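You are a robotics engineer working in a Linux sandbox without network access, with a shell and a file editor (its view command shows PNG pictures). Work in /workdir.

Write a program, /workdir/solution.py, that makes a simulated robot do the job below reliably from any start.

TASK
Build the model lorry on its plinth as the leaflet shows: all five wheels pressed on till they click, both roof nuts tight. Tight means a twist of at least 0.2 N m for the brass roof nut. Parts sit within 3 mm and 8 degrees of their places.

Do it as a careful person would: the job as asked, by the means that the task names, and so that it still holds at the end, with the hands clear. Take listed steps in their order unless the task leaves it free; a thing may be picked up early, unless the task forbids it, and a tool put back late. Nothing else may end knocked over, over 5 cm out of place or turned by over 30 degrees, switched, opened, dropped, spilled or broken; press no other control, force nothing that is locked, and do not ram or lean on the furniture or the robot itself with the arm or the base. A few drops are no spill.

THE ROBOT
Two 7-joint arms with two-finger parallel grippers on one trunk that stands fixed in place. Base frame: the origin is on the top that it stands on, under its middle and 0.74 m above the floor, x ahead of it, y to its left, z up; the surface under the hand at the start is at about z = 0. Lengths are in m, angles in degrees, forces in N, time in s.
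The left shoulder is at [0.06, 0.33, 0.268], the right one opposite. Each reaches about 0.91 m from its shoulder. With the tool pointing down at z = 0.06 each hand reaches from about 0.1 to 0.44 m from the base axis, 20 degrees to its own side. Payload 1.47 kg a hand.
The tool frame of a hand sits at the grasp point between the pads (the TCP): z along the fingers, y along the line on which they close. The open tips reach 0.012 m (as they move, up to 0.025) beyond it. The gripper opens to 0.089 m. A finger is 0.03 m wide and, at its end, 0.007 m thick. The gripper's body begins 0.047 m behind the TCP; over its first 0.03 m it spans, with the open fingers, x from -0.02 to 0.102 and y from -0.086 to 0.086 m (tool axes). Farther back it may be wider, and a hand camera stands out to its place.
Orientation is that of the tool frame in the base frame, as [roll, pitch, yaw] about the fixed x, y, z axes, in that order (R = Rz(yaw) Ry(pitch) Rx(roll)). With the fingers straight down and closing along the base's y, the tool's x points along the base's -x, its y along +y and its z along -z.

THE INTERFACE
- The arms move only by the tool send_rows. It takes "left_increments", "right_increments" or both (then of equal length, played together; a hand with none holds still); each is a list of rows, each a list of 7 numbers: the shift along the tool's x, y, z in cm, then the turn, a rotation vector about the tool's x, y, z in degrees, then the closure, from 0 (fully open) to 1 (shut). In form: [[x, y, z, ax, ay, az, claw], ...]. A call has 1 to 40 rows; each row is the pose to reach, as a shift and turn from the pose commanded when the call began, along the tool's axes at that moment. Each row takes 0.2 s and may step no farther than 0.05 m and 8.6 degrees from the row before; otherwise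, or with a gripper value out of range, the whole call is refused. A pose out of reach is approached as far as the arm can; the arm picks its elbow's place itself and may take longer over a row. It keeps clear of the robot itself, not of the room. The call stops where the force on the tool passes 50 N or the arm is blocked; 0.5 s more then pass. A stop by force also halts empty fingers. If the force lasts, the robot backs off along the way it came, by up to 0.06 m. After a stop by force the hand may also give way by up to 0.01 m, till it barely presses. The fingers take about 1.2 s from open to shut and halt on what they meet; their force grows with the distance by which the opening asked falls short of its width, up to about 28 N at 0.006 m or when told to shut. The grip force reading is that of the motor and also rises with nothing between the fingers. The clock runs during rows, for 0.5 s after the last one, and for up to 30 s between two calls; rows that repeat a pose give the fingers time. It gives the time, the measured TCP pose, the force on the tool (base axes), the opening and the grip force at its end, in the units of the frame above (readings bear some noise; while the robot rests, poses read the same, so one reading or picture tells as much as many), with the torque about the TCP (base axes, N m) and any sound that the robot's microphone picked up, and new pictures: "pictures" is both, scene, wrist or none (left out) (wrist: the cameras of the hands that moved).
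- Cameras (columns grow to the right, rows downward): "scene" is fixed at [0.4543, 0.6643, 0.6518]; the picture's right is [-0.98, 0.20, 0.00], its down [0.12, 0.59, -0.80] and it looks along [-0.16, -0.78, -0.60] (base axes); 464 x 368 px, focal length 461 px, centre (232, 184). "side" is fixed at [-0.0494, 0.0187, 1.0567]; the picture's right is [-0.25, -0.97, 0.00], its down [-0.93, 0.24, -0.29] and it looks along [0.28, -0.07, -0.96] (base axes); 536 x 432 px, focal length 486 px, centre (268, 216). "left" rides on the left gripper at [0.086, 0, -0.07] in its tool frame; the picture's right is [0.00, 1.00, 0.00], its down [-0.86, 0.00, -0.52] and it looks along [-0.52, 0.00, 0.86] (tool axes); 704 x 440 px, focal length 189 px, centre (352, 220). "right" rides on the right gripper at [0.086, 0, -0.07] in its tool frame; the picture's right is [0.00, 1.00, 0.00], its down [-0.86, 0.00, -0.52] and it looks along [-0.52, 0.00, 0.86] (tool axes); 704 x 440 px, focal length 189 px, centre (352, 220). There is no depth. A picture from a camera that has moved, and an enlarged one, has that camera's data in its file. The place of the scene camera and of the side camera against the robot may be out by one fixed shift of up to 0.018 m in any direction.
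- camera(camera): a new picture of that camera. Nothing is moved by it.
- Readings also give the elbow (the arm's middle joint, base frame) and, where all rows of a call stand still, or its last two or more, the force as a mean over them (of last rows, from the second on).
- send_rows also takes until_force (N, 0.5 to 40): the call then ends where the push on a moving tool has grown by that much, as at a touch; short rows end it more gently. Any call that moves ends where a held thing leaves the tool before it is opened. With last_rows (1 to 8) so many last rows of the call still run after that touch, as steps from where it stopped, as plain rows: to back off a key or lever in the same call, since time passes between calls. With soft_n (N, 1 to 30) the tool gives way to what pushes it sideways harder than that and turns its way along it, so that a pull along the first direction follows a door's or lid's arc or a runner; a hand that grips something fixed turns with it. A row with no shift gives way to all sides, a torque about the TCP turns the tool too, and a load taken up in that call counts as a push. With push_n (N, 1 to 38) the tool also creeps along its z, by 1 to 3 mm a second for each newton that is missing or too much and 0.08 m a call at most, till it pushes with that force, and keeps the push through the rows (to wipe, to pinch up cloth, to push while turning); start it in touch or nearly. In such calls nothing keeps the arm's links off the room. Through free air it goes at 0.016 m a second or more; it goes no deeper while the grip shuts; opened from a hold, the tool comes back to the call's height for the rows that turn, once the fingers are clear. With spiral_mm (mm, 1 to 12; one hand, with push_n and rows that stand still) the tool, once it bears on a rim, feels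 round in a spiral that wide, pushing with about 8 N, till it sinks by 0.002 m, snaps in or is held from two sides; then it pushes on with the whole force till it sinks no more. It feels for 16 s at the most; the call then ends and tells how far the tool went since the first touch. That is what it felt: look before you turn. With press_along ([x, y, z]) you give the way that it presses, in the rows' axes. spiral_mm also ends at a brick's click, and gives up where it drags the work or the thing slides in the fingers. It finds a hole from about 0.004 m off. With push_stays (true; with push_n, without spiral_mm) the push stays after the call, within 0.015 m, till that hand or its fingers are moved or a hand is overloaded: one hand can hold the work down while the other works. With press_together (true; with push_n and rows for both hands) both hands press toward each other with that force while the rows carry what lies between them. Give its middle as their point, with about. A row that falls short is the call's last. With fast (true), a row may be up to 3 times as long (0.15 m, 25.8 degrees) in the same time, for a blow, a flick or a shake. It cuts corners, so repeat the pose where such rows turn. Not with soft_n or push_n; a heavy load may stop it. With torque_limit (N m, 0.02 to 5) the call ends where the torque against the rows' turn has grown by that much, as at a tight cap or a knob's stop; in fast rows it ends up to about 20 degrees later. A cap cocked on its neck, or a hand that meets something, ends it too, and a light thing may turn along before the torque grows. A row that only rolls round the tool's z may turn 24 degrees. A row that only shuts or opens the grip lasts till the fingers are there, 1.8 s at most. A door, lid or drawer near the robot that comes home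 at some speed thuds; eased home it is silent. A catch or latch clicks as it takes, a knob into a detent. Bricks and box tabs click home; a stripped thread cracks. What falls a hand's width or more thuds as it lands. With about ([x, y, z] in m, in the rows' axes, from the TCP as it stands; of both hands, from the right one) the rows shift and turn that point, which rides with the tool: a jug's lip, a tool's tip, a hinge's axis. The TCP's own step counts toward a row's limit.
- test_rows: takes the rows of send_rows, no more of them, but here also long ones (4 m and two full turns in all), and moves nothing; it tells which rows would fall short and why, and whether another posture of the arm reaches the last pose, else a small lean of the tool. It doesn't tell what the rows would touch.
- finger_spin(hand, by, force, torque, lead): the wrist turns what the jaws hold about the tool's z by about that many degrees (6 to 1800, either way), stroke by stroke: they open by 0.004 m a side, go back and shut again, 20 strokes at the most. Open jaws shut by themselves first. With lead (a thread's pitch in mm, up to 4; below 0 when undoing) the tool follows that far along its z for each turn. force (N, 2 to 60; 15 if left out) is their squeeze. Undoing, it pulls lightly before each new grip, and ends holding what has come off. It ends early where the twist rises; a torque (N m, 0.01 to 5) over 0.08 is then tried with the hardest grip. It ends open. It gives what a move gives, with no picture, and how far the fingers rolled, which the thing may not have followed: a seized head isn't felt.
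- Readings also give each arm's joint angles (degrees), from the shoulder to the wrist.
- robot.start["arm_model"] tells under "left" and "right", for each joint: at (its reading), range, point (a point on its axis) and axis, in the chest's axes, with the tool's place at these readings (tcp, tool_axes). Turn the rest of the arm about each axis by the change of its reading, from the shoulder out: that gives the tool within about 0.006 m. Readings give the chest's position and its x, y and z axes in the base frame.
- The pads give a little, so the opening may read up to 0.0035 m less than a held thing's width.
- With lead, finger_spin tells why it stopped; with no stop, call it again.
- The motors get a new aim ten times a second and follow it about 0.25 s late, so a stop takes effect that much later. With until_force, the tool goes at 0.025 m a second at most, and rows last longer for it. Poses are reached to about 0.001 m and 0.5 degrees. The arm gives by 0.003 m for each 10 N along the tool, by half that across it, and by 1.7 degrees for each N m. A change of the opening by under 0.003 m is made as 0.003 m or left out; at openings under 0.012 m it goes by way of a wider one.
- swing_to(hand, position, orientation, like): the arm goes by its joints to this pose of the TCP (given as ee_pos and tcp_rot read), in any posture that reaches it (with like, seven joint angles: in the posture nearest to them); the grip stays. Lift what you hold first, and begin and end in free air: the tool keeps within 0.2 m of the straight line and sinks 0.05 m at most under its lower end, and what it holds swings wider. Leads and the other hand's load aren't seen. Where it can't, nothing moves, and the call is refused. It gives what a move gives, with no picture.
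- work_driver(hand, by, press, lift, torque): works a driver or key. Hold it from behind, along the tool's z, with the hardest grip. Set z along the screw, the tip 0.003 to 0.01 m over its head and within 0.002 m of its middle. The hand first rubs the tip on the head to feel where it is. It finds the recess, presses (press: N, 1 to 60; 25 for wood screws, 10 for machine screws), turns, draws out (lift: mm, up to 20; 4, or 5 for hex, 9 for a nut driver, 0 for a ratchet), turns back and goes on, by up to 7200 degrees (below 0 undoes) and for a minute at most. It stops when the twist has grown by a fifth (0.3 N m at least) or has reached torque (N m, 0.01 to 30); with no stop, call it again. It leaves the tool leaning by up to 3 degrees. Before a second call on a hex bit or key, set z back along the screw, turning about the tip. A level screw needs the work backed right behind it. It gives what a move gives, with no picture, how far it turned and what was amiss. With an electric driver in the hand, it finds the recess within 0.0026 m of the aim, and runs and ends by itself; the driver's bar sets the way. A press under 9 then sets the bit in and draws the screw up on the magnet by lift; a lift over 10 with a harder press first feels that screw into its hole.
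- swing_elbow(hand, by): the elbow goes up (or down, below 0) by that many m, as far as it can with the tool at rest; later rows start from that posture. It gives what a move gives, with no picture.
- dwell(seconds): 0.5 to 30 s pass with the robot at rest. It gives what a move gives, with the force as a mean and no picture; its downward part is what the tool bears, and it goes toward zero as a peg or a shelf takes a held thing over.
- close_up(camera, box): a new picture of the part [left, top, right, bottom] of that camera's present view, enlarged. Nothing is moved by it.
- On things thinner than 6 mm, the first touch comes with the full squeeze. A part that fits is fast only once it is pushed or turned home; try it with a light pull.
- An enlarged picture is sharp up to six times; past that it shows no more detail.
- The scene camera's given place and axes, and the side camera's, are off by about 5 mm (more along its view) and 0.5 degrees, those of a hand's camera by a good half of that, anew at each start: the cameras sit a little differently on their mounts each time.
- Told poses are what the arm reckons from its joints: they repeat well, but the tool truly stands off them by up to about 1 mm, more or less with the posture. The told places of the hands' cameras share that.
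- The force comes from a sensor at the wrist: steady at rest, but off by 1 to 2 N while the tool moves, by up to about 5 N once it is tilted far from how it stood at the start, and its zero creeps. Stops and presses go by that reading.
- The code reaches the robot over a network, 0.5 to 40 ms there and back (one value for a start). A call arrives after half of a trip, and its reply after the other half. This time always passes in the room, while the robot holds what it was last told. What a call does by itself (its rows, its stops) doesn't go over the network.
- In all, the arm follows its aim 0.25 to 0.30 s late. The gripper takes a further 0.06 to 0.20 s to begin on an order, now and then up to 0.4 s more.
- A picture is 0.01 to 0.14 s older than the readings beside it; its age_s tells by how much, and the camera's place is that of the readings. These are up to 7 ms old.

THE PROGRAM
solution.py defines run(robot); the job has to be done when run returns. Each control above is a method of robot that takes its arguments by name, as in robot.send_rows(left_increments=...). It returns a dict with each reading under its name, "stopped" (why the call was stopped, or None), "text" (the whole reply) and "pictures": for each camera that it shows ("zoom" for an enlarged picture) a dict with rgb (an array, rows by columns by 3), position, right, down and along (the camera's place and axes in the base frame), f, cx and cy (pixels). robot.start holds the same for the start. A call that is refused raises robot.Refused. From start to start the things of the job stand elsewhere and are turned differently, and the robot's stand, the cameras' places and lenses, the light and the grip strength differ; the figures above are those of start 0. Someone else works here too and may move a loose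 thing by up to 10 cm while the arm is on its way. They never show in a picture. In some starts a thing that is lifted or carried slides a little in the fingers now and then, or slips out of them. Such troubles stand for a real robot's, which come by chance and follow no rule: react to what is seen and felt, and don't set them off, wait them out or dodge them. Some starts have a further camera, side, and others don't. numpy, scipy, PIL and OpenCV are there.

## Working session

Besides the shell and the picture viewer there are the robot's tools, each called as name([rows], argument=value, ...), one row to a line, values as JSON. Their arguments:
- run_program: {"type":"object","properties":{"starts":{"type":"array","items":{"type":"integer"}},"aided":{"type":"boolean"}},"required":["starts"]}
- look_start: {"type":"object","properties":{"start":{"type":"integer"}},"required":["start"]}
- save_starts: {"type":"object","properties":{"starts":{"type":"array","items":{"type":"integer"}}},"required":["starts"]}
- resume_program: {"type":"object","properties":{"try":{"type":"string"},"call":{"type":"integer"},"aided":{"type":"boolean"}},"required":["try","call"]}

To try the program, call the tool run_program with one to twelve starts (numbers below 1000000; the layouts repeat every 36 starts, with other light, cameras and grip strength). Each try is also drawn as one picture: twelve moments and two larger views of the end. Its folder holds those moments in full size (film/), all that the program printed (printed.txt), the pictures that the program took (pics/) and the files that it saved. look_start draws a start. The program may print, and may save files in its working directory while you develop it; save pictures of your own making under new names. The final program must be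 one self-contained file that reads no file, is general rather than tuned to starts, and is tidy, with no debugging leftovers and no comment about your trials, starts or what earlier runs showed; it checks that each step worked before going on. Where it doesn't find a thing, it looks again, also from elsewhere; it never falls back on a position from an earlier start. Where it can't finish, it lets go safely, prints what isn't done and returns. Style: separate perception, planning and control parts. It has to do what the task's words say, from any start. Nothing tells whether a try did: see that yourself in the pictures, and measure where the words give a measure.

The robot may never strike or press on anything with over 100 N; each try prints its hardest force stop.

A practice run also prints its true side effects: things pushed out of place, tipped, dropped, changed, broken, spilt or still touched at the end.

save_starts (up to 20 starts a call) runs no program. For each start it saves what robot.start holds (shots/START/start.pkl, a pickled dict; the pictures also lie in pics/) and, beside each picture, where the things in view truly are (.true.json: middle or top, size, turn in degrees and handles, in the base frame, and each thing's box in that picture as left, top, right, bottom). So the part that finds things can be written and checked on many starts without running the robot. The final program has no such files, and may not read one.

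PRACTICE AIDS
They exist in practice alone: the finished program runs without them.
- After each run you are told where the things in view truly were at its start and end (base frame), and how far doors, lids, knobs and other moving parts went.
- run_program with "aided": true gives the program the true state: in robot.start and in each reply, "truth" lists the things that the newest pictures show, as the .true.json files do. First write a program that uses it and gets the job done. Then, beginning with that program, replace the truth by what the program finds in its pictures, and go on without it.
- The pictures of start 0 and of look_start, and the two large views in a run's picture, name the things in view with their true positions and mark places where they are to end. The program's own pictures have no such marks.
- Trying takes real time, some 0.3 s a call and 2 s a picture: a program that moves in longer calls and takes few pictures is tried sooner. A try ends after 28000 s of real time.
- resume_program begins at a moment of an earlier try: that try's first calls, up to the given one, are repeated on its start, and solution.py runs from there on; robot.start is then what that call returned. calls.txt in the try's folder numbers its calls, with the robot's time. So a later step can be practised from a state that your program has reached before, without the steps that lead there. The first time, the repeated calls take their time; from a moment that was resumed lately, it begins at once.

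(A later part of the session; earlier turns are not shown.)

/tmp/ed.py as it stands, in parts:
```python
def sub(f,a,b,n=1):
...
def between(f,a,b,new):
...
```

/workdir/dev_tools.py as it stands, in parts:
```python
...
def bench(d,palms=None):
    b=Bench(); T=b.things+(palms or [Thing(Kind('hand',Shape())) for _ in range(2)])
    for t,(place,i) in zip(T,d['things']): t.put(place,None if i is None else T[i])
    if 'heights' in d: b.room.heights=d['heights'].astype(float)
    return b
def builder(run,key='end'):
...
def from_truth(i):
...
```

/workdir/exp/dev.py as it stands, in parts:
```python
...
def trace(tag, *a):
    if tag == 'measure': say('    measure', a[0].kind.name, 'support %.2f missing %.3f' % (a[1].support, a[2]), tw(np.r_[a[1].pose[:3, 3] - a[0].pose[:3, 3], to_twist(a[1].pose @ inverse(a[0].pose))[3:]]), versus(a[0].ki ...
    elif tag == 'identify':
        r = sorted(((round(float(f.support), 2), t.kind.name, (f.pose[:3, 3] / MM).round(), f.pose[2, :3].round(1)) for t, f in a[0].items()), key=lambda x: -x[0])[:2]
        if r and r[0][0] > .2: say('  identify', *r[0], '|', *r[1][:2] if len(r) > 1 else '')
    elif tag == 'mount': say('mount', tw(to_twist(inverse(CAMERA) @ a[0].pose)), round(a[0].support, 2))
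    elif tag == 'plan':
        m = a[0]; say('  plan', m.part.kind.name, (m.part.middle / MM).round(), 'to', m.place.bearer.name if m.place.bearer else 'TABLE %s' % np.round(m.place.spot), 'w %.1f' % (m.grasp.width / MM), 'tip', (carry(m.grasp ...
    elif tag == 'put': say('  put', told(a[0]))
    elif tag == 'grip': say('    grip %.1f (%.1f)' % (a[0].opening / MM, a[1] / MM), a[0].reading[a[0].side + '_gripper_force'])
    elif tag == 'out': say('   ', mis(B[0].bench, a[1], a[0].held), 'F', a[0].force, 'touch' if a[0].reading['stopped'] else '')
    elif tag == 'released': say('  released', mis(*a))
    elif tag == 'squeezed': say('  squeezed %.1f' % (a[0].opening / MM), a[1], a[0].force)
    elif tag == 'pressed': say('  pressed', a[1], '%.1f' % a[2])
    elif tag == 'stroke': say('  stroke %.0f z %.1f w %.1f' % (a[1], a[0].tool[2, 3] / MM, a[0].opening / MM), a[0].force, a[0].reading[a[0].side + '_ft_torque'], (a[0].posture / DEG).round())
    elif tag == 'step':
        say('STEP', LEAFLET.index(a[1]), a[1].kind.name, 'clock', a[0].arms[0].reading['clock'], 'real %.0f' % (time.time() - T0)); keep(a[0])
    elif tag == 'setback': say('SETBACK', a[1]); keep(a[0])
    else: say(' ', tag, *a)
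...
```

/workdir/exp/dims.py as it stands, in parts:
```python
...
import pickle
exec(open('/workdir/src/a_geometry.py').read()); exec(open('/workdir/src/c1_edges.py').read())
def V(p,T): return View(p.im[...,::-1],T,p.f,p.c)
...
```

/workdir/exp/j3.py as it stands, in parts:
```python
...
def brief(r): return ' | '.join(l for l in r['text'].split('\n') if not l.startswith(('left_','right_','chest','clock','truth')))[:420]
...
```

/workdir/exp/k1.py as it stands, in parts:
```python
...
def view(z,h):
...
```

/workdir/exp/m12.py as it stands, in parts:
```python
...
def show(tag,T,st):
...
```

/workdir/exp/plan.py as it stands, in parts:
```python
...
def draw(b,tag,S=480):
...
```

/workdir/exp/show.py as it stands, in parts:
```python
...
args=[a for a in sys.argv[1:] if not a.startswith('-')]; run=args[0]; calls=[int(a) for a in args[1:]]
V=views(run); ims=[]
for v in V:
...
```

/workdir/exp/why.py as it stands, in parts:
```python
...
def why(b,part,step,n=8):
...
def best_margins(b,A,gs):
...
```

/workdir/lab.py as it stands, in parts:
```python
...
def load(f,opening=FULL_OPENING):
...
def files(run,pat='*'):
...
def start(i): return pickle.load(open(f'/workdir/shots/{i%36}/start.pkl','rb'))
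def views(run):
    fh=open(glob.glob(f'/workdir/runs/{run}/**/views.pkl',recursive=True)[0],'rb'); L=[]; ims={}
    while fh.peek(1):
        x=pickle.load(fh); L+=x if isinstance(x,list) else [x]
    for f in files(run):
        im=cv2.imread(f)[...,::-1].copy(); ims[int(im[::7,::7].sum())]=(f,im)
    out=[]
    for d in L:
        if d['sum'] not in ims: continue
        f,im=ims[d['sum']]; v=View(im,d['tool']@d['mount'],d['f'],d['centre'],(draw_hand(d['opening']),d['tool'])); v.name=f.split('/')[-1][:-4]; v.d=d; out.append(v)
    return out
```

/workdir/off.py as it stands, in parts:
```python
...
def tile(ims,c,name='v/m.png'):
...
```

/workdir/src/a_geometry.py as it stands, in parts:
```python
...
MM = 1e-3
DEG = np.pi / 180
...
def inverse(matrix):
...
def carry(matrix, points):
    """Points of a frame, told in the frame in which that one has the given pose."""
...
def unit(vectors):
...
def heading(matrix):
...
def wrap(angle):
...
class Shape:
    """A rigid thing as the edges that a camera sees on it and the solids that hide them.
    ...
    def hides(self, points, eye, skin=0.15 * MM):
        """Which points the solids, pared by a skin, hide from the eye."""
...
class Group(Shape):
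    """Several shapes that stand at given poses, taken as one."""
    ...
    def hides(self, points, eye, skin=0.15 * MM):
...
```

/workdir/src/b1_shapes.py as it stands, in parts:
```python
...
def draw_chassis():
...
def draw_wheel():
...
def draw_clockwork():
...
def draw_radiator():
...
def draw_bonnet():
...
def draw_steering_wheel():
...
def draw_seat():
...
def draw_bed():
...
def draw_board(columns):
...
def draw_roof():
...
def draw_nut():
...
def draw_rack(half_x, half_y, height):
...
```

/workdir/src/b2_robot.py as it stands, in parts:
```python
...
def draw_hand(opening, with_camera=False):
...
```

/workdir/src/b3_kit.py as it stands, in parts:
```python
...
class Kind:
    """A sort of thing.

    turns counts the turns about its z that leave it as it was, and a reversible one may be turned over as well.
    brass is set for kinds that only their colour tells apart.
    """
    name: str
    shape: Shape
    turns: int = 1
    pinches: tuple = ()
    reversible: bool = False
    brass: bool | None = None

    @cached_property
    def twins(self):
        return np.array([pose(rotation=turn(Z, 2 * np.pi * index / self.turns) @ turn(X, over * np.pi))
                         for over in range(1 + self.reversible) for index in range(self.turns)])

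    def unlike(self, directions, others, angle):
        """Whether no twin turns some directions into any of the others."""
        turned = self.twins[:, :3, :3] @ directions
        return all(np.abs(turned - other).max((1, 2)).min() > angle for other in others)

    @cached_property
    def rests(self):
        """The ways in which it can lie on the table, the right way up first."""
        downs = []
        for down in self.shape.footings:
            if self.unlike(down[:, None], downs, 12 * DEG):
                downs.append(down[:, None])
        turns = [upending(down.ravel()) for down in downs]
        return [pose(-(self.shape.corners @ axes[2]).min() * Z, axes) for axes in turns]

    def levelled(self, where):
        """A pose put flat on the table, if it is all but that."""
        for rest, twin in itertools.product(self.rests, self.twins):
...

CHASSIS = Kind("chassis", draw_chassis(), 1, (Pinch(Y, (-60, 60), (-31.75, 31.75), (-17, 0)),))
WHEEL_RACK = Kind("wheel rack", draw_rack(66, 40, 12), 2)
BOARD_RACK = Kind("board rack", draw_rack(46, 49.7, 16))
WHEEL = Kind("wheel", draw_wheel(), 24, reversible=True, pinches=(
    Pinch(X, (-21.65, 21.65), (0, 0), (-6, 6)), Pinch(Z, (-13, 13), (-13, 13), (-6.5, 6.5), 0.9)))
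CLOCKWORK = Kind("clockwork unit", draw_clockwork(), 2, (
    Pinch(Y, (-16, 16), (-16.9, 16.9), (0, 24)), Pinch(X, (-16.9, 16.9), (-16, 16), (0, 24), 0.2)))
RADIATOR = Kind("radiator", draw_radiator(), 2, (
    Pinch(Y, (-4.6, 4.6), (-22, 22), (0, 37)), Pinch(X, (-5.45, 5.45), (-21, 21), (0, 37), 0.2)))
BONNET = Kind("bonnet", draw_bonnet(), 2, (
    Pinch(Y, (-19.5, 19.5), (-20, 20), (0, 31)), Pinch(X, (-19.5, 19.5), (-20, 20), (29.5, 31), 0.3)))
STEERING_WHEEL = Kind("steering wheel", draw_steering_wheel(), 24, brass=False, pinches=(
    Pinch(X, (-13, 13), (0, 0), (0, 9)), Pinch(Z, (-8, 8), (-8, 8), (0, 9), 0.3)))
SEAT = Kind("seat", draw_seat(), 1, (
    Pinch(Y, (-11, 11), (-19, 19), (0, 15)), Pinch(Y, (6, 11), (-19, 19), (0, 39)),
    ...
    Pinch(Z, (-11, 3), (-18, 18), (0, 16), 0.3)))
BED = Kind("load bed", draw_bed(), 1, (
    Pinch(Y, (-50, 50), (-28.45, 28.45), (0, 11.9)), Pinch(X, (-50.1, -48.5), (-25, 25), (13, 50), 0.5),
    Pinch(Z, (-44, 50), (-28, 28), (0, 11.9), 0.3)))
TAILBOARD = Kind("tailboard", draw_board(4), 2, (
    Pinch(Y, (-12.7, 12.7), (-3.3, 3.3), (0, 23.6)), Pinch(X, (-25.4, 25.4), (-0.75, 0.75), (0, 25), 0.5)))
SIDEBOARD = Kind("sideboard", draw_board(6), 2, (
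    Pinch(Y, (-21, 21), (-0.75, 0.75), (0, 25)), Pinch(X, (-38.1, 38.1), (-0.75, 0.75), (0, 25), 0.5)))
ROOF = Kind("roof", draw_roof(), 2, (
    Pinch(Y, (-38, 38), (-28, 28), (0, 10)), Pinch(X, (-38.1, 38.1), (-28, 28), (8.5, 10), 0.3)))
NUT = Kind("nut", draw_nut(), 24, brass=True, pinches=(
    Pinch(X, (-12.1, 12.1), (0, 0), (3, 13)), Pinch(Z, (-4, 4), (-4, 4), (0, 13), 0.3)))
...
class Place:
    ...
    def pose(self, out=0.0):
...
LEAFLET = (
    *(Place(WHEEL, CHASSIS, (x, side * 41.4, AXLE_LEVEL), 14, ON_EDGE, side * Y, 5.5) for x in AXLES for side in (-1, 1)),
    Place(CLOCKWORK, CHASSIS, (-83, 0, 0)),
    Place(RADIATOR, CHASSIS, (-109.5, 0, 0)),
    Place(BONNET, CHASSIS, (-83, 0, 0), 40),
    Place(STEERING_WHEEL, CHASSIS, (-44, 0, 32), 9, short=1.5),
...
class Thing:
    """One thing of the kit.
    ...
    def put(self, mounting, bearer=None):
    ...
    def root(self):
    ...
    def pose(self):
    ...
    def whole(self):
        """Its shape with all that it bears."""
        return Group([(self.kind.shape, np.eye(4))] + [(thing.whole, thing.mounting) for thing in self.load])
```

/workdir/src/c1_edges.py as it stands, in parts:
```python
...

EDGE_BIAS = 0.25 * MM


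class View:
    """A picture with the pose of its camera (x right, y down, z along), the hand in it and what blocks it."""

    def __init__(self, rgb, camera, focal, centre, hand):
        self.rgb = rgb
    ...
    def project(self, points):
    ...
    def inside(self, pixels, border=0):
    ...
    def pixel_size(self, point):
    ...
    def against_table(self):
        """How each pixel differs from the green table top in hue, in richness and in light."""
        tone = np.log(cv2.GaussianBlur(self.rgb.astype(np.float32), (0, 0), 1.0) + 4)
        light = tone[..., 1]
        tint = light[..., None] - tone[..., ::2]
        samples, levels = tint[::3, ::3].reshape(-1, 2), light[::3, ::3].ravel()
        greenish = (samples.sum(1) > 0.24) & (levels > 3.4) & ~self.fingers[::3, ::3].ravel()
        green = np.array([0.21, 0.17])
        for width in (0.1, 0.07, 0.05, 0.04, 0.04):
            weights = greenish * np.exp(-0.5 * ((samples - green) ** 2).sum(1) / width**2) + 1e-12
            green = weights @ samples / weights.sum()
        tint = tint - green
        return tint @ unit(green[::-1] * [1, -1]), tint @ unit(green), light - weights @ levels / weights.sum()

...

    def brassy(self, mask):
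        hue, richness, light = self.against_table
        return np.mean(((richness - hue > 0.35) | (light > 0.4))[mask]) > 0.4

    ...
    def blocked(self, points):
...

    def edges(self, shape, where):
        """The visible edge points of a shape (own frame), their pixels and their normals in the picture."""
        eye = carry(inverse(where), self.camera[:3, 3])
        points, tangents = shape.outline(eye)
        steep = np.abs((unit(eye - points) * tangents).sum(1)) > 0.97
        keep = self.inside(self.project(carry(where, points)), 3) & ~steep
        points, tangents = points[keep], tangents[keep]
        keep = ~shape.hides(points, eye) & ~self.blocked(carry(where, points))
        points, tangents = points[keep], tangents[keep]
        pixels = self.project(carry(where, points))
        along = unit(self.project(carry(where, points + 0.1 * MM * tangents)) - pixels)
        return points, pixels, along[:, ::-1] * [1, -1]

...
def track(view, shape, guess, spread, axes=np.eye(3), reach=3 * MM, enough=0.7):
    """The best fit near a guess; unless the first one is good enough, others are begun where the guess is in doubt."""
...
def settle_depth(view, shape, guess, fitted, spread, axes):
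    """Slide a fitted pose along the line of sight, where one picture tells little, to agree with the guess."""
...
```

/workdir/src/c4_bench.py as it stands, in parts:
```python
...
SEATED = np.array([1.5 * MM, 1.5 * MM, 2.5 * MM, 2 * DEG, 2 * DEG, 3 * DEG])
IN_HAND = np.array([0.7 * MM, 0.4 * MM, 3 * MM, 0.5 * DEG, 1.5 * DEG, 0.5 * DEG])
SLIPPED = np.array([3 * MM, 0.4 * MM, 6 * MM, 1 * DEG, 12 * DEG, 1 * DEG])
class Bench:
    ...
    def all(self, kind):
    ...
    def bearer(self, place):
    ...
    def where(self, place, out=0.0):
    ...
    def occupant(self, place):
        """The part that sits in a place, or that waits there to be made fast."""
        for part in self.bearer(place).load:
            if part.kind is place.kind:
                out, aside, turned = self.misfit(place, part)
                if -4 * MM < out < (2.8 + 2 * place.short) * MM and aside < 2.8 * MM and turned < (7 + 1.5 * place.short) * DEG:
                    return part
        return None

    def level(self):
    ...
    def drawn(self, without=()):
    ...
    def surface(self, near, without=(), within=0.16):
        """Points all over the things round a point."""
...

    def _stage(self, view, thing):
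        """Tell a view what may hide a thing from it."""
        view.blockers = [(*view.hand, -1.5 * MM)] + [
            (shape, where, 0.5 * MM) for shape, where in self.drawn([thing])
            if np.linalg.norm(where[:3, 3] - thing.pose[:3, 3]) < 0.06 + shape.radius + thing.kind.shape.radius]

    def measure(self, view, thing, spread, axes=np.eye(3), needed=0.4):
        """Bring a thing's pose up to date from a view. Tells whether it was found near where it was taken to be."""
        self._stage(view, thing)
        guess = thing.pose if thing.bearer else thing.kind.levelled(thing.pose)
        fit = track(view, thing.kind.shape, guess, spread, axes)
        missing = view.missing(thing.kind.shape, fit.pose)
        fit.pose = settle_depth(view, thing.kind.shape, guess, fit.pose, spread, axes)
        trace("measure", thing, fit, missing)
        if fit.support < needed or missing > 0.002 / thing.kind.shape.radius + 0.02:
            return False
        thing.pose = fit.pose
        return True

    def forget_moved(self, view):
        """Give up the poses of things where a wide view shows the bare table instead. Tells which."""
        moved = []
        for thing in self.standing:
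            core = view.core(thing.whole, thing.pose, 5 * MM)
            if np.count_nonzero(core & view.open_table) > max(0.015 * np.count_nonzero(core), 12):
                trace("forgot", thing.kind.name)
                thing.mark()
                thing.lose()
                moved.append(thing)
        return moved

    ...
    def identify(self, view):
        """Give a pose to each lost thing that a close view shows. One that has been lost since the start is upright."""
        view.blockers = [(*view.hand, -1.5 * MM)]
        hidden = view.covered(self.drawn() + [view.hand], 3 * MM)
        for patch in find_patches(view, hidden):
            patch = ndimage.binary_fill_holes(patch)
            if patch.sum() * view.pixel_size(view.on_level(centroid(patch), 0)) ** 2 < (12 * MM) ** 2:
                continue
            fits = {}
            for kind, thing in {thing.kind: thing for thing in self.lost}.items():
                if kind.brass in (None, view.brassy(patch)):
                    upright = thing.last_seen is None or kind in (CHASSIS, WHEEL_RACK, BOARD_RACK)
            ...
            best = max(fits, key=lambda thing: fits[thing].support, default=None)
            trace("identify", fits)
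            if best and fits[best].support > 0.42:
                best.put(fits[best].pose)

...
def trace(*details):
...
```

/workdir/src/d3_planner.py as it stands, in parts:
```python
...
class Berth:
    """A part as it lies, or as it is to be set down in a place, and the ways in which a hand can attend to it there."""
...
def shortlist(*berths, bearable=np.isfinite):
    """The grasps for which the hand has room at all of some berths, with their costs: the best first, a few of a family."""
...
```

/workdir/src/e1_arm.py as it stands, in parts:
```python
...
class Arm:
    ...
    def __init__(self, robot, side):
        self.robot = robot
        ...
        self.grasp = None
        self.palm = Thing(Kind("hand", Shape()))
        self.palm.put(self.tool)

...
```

View /workdir/v/m.png

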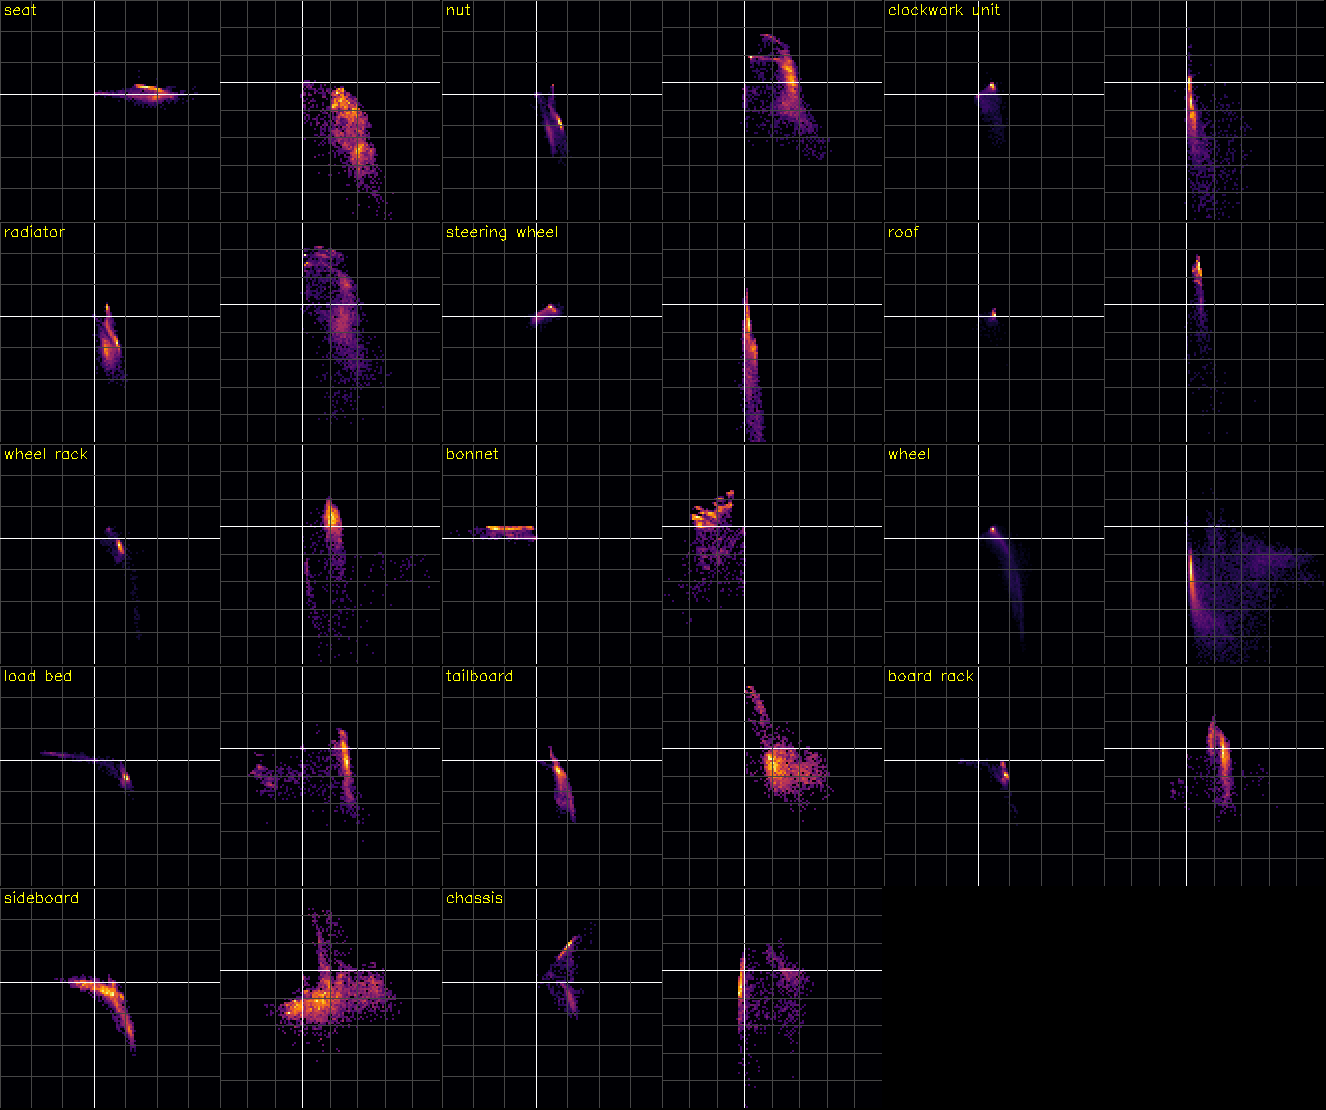

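```bash
cd /workdir && export OMP_NUM_THREADS=1; cat > exp/t.py <<'E'
from exp.why import *
import exp.plan as P
b=D.builder('030_start12',1138); b.bench.level(); part=b.bench.all(ROOF)[0]
A=Berth(b.reach,part)
print(part.middle, heading(part.pose)/DEG)
best_margins(b,A,[g for c,g in itertools.islice(shortlist(A),30)][::4])
H=b.bench.room.heights; i=int((.45+.45)/.0125); j=int((1.25+.026)/.0125); print(H[i:i+28,j])
tile([P.draw(D.builder(r),r,420) for r in ('030_start12','026_start2','026_start9','026_start15','026_start24','026_start27')]+[P.draw(D.from_truth(i),str(i),420) for i in (23,33,20)],3)
E
timeout 300 python -m exp.t | cut -c1-150 | head -40
```

```text
[0.4756 0.0264 0.005 ] -86.34475381456001
grasp [ 0.  0. -1.] [ 1. -0.  0.] 2
    right 0 0 ret 0.0 at 0 joint 71 room/own/other [ -6. 275. 230.] [np.int64(12), np.int64(6)] [ 41.  31.   0. 110.  -0.  39. -53.]
    right 0 1 ret 0.0 at 0 joint 73 room/own/other [ -6. 282. 266.] [np.int64(12), np.int64(6)] [  4.  40.  40. 108. -35.  45. -30.]
    right 0 2 ret 0.0 at 0 joint 71 room/own/other [ -6. 282. 141.] [np.int64(11), np.int64(6)] [ 77.  40. -40. 108.  35.  45. 104.]
grasp [ 0.  0. -1.] [ 0. -1.  0.] 1
    right 0 0 ret 0.0 at 0 joint 71 room/own/other [-33. 275. 229.] [np.int64(19), np.int64(6)] [ 41.  32.   0. 110.  -0.  38.  37.]
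    right 0 1 ret 0.0 at 0 joint 73 room/own/other [-33. 282. 266.] [np.int64(19), np.int64(6)] [  4.  40.  40. 108. -36.  45.  61.]
    right 0 2 ret 0.0 at 0 joint 73 room/own/other [-33. 282. 140.] [np.int64(19), np.int64(6)] [ 77.  40. -40. 108.  36.  45.  13.]
grasp [-0.5   0.   -0.87] [-0.87  0.    0.5 ] 2
    left 0 1 ret 0.0 at 0 joint 11 room/own/other [-30. 369. 257.] [np.int64(3), np.int64(19)] [ 15.  49.  40.  90. -47.  83. 164.]
    right 0 0 ret 0.0 at 0 joint 29 room/own/other [ -3. 354. 212.] [np.int64(11), np.int64(6)] [ 49.  46.   0.  83. -21.  74. 146.]
    right 0 1 ret 0.0 at 0 joint 15 room/own/other [ -3. 360. 247.] [np.int64(11), np.int64(6)] [ 22.  54.  40.  81. -49.  86. 160.]
    right 0 2 ret 0.0 at 0 joint 48 room/own/other [ -3. 353. 115.] [np.int64(11), np.int64(6)] [ 78.  54. -40.  84.  10.  72. 127.]
    right 1 0 ret 0.0 at 0 joint -4 room/own/other [-25. 328. 280.] [np.int64(7), np.int64(18)] [ 179.  -57. -133.   85.  163.  -37.  124.]
    right -1 0 ret 0.0 at 0 joint -15 room/own/other [-41. 328. 263.] [np.int64(7), np.int64(18)] [ 190.  -50. -157.   85. -163.  -37.   97.]
grasp [ 0.   -0.26 -0.97] [ 0.   -0.97  0.26] 2
    left 0 0 ret 0.0 at 3 joint 59 room/own/other [-23. 260. 243.] [np.int64(3), np.int64(7)] [ 40.   2.   0. 122. -14.  47.  53.]
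    left 0 1 ret 0.0 at 3 joint 60 room/own/other [-21. 260. 248.] [np.int64(3), np.int64(7)] [  0.   2.  40. 121. -16.  47.  54.]
    right 0 0 ret 0.0 at 0 joint 59 room/own/other [ -6. 234. 231.] [np.int64(19), np.int64(6)] [ 42.  27.   0. 122. -26.  21.  62.]
    right 0 1 ret 0.0 at 0 joint 63 room/own/other [ -6. 248. 264.] [np.int64(19), np.int64(6)] [  4.  35.  40. 118. -60.  35.  83.]
    right 0 2 ret 0.0 at 0 joint 60 room/own/other [ -6. 236. 123.] [np.int64(19), np.int64(6)] [ 84.  36. -40. 121.  30.  22.  22.]
    right 1 0 ret 0.0 at 0 joint 12 room/own/other [ -6. 338. 215.] [np.int64(19), np.int64(18)] [  47.   48.    1.   81.  163.  -42. -125.]
    right -1 0 ret 0.0 at 0 joint 12 room/own/other [ -6. 338. 177.] [np.int64(19), np.int64(18)] [  62.   50.  -28.   81. -163.  -42. -150.]
grasp [ 0.   -0.26 -0.97] [ 0.    0.97 -0.26] 1
    right 0 0 ret 0.0 at 0 joint 66 room/own/other [-33. 321. 229.] [np.int64(19), np.int64(6)] [38. 39.  0. 96. 10. 59. 28.]
    right 0 1 ret 0.0 at 0 joint 65 room/own/other [-33. 323. 267.] [np.int64(19), np.int64(6)] [  6.  47.  40.  95. -23.  61.  48.]
    right 0 2 ret 0.0 at 0 joint 63 room/own/other [-33. 327. 162.] [np.int64(19), np.int64(6)] [ 69.  47. -40.  93.  40.  68.  10.]
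grasp [ 0.   -0.26 -0.97] [ 0.    0.97 -0.26] 1
    right 0 0 ret 0.0 at 0 joint 64 room/own/other [-33. 327. 229.] [np.int64(19), np.int64(6)] [37. 40.  0. 94. 10. 59. 28.]
    right 0 1 ret 0.0 at 0 joint 63 room/own/other [-33. 329. 268.] [np.int64(19), np.int64(6)] [  6.  48.  40.  93. -23.  62.  48.]
    right 0 2 ret 0.0 at 0 joint 62 room/own/other [-33. 332. 165.] [np.int64(19), np.int64(6)] [ 68.  48. -40.  92.  40.  69.  10.]
grasp [-0.87  0.   -0.5 ] [-0.5   0.    0.87] 2
    left 0 0 ret 0.0 at 0 joint 19 room/own/other [-16. 412. 185.] [np.int64(12), np.int64(19)] [ 52.  71.   0.  49. -32. 111. 148.]
    left 0 1 ret 0.0 at 0 joint 16 room/own/other [-16. 412. 220.] [np.int64(12), np.int64(19)] [ 37.  78.  40.  46. -64. 124. 158.]
    left 0 2 ret 0.12 at 3 joint -22 room/own/other [-44. 319. 275.] [np.int64(13), np.int64(7)] [ 153. -138.  -40.  108.  -99.   89.  -34.]
    right 0 0 ret 0.0 at 0 joint 25 room/own/other [-16. 239. 246.] [np.int64(12), np.int64(6)] [  23.   34.    0.  121.   93.   55. -150.]
    right 0 1 ret 0.0 at 0 joint 27 room/own/other [-16. 237. 284.] [np.int64(12), np.int64(6)] [ -13.   42.   40.  121.   77.   34. -148.]
    right 0 2 ret 0.0 at 0 joint 28 room/own/other [-16. 236. 198.] [np.int64(12), np.int64(6)] [  59.   42.  -40.  122.  106.   76. -147.]
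    right 1 0 ret 0.0 at 0 joint 12 room/own/other [-50. 307. 318.] [np.int64(7), np.int64(18)] [ 151.  -84. -112.   92.  163.  -30.   98.]
```

View /workdir/v/m.png

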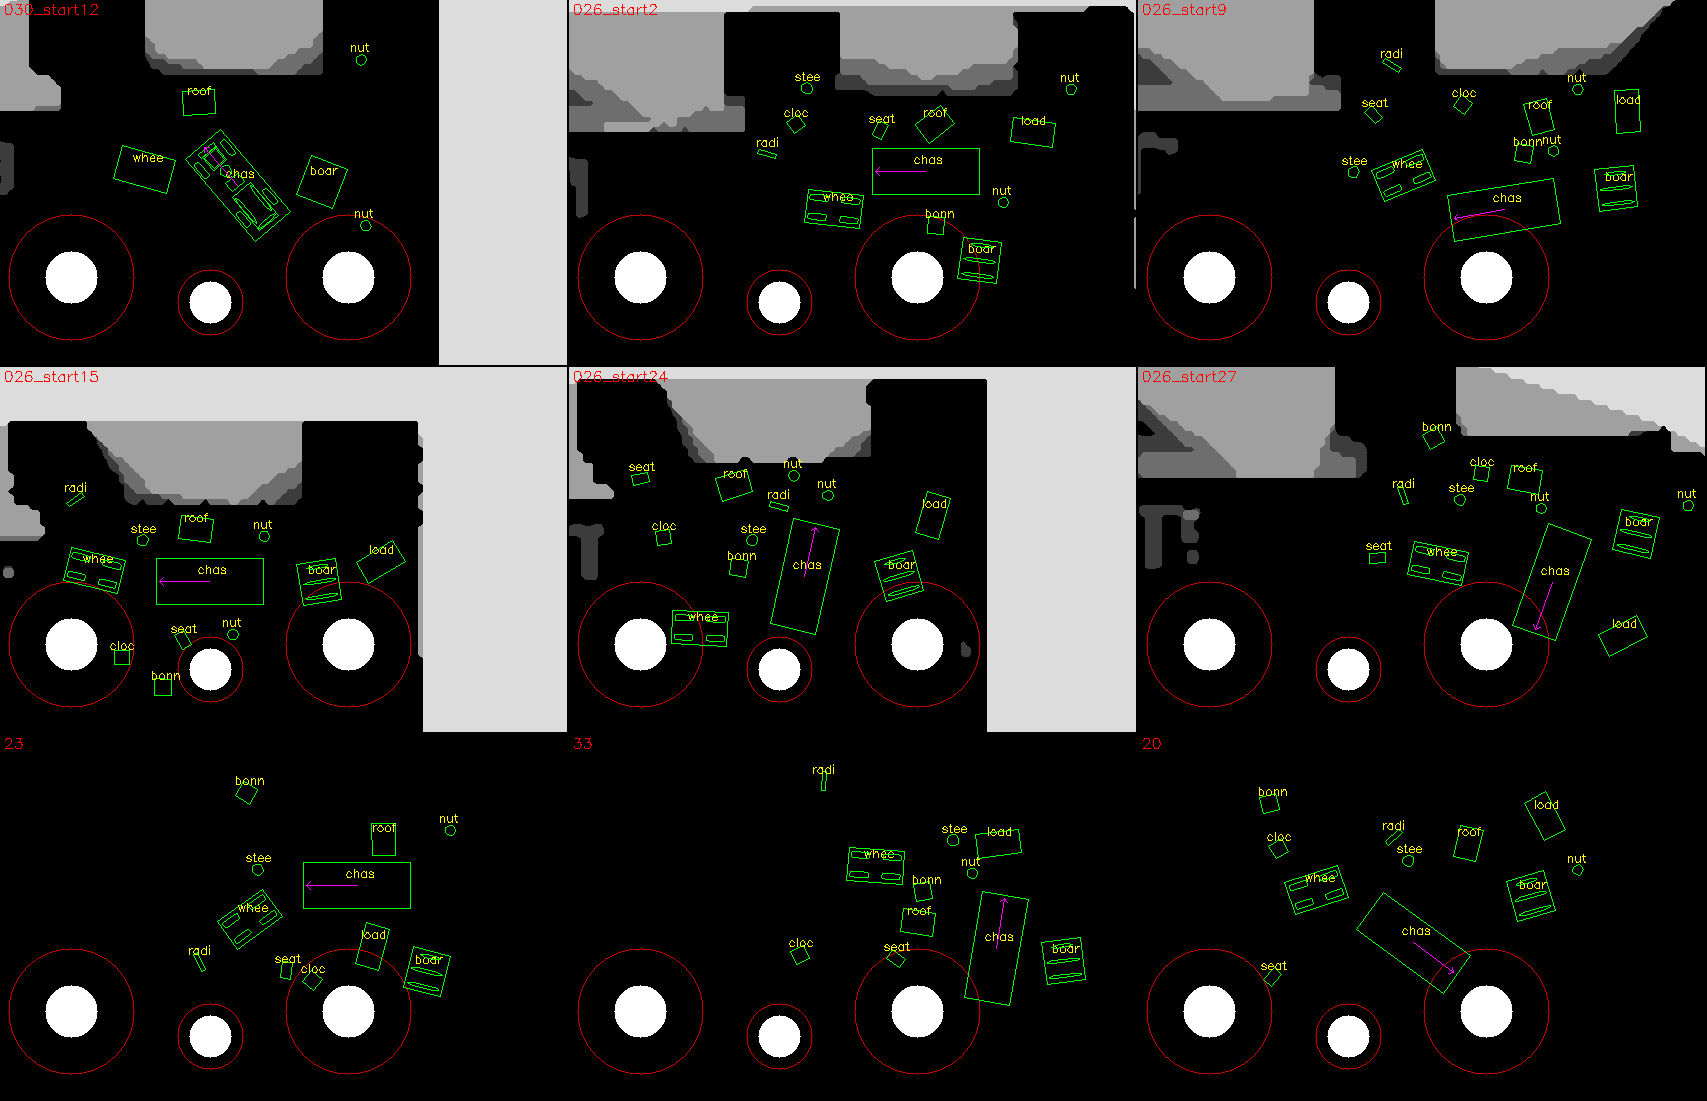

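```bash
cd /workdir && export OMP_NUM_THREADS=1
python - <<'E'
from ed import *
# colours
sub('b3_kit.py','''    brass is set for kinds that only their colour tells apart.
    """
    name: str
    shape: Shape
''','''    """
    name: str
    shape: Shape
    colours: str
''')
sub('b3_kit.py','    brass: bool | None = None\n','')
for a,c in (('draw_chassis()','purple yellow'),('draw_rack(66, 40, 12)','yellow'),('draw_rack(46, 49.7, 16)','yellow'),('draw_wheel()','dark'),('draw_clockwork()','dark'),('draw_radiator()','yellow pale'),
            ('draw_bonnet()','teal'),('draw_steering_wheel()','dark'),('draw_seat()','red'),('draw_bed()','yellow teal'),('draw_board(4)','pale yellow'),('draw_board(6)','teal yellow'),('draw_roof()','pale'),('draw_nut()','yellow pale')):
    sub('b3_kit.py',a,a+', "%s"'%c)
sub('b3_kit.py','24, brass=False, pinches=(','24, (')
sub('b3_kit.py','24, brass=True, pinches=(','24, (')
sub('e1_arm.py','Kind("hand", Shape())','Kind("hand", Shape(), "dark")')
sub('/workdir/dev_tools.py',"Kind('hand',Shape())","Kind('hand',Shape(),'dark')"); sub('/workdir/exp/show.py',"Kind('hand',Shape())","Kind('hand',Shape(),'dark')")
sub('c1_edges.py','EDGE_BIAS = 0.25 * MM\n','''EDGE_BIAS = 0.25 * MM

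# The table top as a camera usually shows it: the logarithms of green over red and over blue, and of green.
TABLE_TINT = np.array([0.21, 0.17])
TABLE_LIGHT = 4.7
HUES = {"teal": 52 * DEG, "purple": 160 * DEG, "red": -140 * DEG, "yellow": -72 * DEG}
''')
between('c1_edges.py','        green = np.array([0.21, 0.17])','    @cached_property\n    def bare','''        green, level = TABLE_TINT, TABLE_LIGHT
        for width in (0.1, 0.07, 0.05, 0.04, 0.04):
            weights = np.r_[greenish * np.exp(-0.5 * ((samples - green) ** 2).sum(1) / width**2), 20]
            green = np.average(np.vstack([samples, TABLE_TINT]), 0, weights)
            level = np.average(np.r_[levels, TABLE_LIGHT], 0, weights)
        tint = tint - green
        return tint @ unit(green[::-1] * [1, -1]), tint @ unit(green), light - level

''')
between('c1_edges.py','    def brassy','    @cached_property\n    def open_table','''    @cached_property
    def _colours(self):
        hue, richness, light = self.against_table
        richness = richness + np.linalg.norm(TABLE_TINT)
        angle, strength = np.arctan2(hue, richness), np.hypot(hue, richness)
        masks = {name: (strength > 0.15) & (np.abs(wrap(angle - middle)) < 33 * DEG) for name, middle in HUES.items()}
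        masks["dark"] = (strength < 0.17 - 0.3 * np.minimum(light + 0.7, 0)) & (light < 0.3)
        masks["pale"] = (strength < 0.3) & (richness < 0.2) & (light > 0.1)
        return masks

    def showing(self, kind):
        """Which pixels show one of a kind's colours."""
        return np.any([self._colours[name] for name in kind.colours.split()], 0)

''')
sub('c1_edges.py','''    def edges(self, shape, where):''','''    def likeness(self, kind, where):
        """The share of a thing's visible surface that shows its colours."""
        points = kind.shape.surface[::1 + len(kind.shape.surface) // 700]
        points = carry(where, points[~kind.shape.hides(points, carry(inverse(where), self.camera[:3, 3]))])
        pixels = self.project(points[~self.blocked(points)])
        columns, rows = np.rint(pixels[self.inside(pixels)]).astype(int).T
        return np.count_nonzero(self.showing(kind)[rows, columns]) / max(len(rows), 1)

    def edges(self, shape, where):''')
sub('c4_bench.py','''IN_HAND =''','''ASKEW = np.array([2 * MM, 2 * MM, 2.5 * MM, 8 * DEG, 8 * DEG, 8 * DEG])
IN_HAND =''')
sub('c4_bench.py','(7 + 1.5 * place.short) * DEG','(7 + 2.5 * place.short) * DEG')
between('c4_bench.py','    def _stage','    def forget_moved','''    def _stage(self, view, thing):
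        """Tell a view what may hide a thing and its load from it."""
        view.blockers = [(*view.hand, -1.5 * MM)] + [
            (shape, where, 0.5 * MM) for shape, where in self.drawn(thing.family)
            if np.linalg.norm(where[:3, 3] - thing.pose[:3, 3]) < 0.06 + shape.radius + thing.kind.shape.radius]

    def measure(self, view, thing, spread, axes=np.eye(3), needed=0.33):
        """Bring a thing's pose up to date from a view. Tells whether it was found near where it was taken to be."""
        self._stage(view, thing)
        shape, guess = thing.whole, thing.pose if thing.bearer else thing.kind.levelled(thing.pose)
        fit = track(view, shape, guess, spread, axes)
        missing, likeness = view.missing(shape, fit.pose), view.likeness(thing.kind, fit.pose)
        fit.pose = settle_depth(view, shape, guess, fit.pose, spread, axes)
        trace("measure", thing, fit, missing, likeness)
        if fit.support < needed or missing > 0.002 / shape.radius + 0.02 or likeness < 0.25 and not thing.load:
            return False
        thing.pose = fit.pose
        return True

''')
sub('c4_bench.py','if kind.brass in (None, view.brassy(patch)):','if view.showing(kind)[patch].mean() > 0.25:')
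sub('c4_bench.py','fits[best].support > 0.42','fits[best].support > 0.3')
sub('b3_kit.py','''        return Group([(self.kind.shape, np.eye(4))] + [(thing.whole, thing.mounting) for thing in self.load])''',
'''        borne = [(thing.whole, thing.mounting) for thing in self.load]
        return Group([(self.kind.shape, np.eye(4)), *borne]) if borne else self.kind.shape''')
sub('/workdir/exp/dev.py',"'support %.2f missing %.3f' % (a[1].support, a[2])","'s %.2f m %.3f c %.2f' % (a[1].support, a[2], a[3])")
s=open('/workdir/lab.py').read()
s=s[:s.index('def views(run)')]+'''def records(run):
    fh=open(glob.glob(f'/workdir/runs/{run}/**/views.pkl',recursive=True)[0],'rb'); L=[]
    while fh.peek(1):
        x=pickle.load(fh); L+=x if isinstance(x,list) else [x]
    return L
def views(run,want=lambda d:True):
    """generator; the pictures are matched by their sums"""
    cache=f'/tmp/sums_{run}.pkl'
    if not os.path.exists(cache): pickle.dump({int(cv2.imread(f)[::7,::7].sum()):f for f in files(run)},open(cache,'wb'))
    ims=pickle.load(open(cache,'rb'))
    for d in records(run):
        if d['sum'] not in ims or not want(d): continue
        f=ims[d['sum']]; v=View(cv2.imread(f)[...,::-1].copy(),d['tool']@d['mount'],d['f'],d['centre'],(draw_hand(d['opening']),d['tool'])); v.name=f.split('/')[-1][:-4]; v.d=d; yield v
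'''
open('/workdir/lab.py','w').write(s)
sub('/workdir/exp/show.py',"V=views(run);","V=views(run,lambda d:not calls or d['call'] in calls);")
E
./mk.sh; cat > exp/pres.py <<'E'
"""present / absent statistics of measure for parts in their places"""
from lab import *
import dev_tools as D, solution as S, collections
R=collections.defaultdict(list); last=[]
S.trace=lambda tag,*a: last.append(a)
for run in sys.argv[1:]:
    cnt=collections.Counter()
    for v in views(run,lambda d:d['call']>40):
        b=D.bench(v.d['state']); held=[t for t in b.things if t.root.kind.name=='hand']
        if b.chassis not in b.placed or (b.lost and run!='030_start12'): continue
        for k,step in enumerate(LEAFLET):
            if b.bearer(step).root is not b.chassis: continue
            w=b.where(step); c=carry(w,step.kind.shape.middle)
            if not v.inside(v.project(c),70) or v.pixel_size(c)>.45*MM or np.linalg.norm(c-v.d['tool'][:3,3])<.04: continue
            t=b.occupant(step); there=bool(t)
            nxt=len(v.d['state']['fitted'])
            if not(k in (nxt,nxt-1) or not there and k==nxt+1) or cnt[k,there]>=3: continue
            cnt[k,there]+=1
            if not t: t=Thing(step.kind); t.put(step.pose(step.short*MM),b.bearer(step))
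            m=t.mounting; b.measure(v,t,ASKEW if step.short else SEATED); a=last[-1]; R[step.kind.name,there].append((a[1].support,a[3]))
            t.put(m,t.bearer) if there else t.put(None)
for k in sorted(R): print(k,' '.join('%.0f/%.0f'%(100*s,100*c) for s,c in sorted(R[k])[::1 if k[1] else -1][:12]))
E
timeout 570 python -m exp.pres 030_start17 030_start12
```

```text
('bonnet', False) 56/0 49/0 42/0 40/0 20/0 17/0
('bonnet', True) 61/88 67/0 71/74 75/92 76/76 82/48
('clockwork unit', False) 18/12
('clockwork unit', True) 61/0 64/49 70/76 72/85 73/91 77/65
('load bed', True) 66/92 79/90 80/87 83/84 85/86 86/77
('nut', False) 26/100 19/35 16/95 15/32 15/95 0/0
('nut', True) 55/98 58/99 59/100 61/100 62/99 66/100
('radiator', False) 90/90 49/61 30/23 29/12 28/24 24/17
('radiator', True) 58/92 61/47 69/77 71/74 73/86 77/66
('roof', False) 36/0
('roof', True) 69/0 71/0 73/0
('seat', False) 17/95 16/12 15/77 14/73 13/49 11/39
('seat', True) 57/93 61/97 61/81
('sideboard', False) 33/91 31/87 29/89 29/95 24/84 19/60 18/60 14/53 11/97 8/97
('sideboard', True) 46/100 67/55 68/89 69/99 70/67 70/54 72/65 73/52 77/98 82/100
('steering wheel', False) 26/19 25/19 22/16 19/24 0/0
('steering wheel', True) 56/50 57/80 59/73 59/67 60/89 63/90
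('tailboard', False) 48/100 47/100 29/96 27/100 14/15 13/97
('tailboard', True) 72/77 76/99 76/70 80/95
('wheel', False) 20/2 8/14 7/7 6/3 5/11 5/15 4/14 4/8 4/3
('wheel', True) 51/19 54/44 57/33 58/33 58/41 58/32 59/25 59/34 60/48 61/39 61/44 62/38
```

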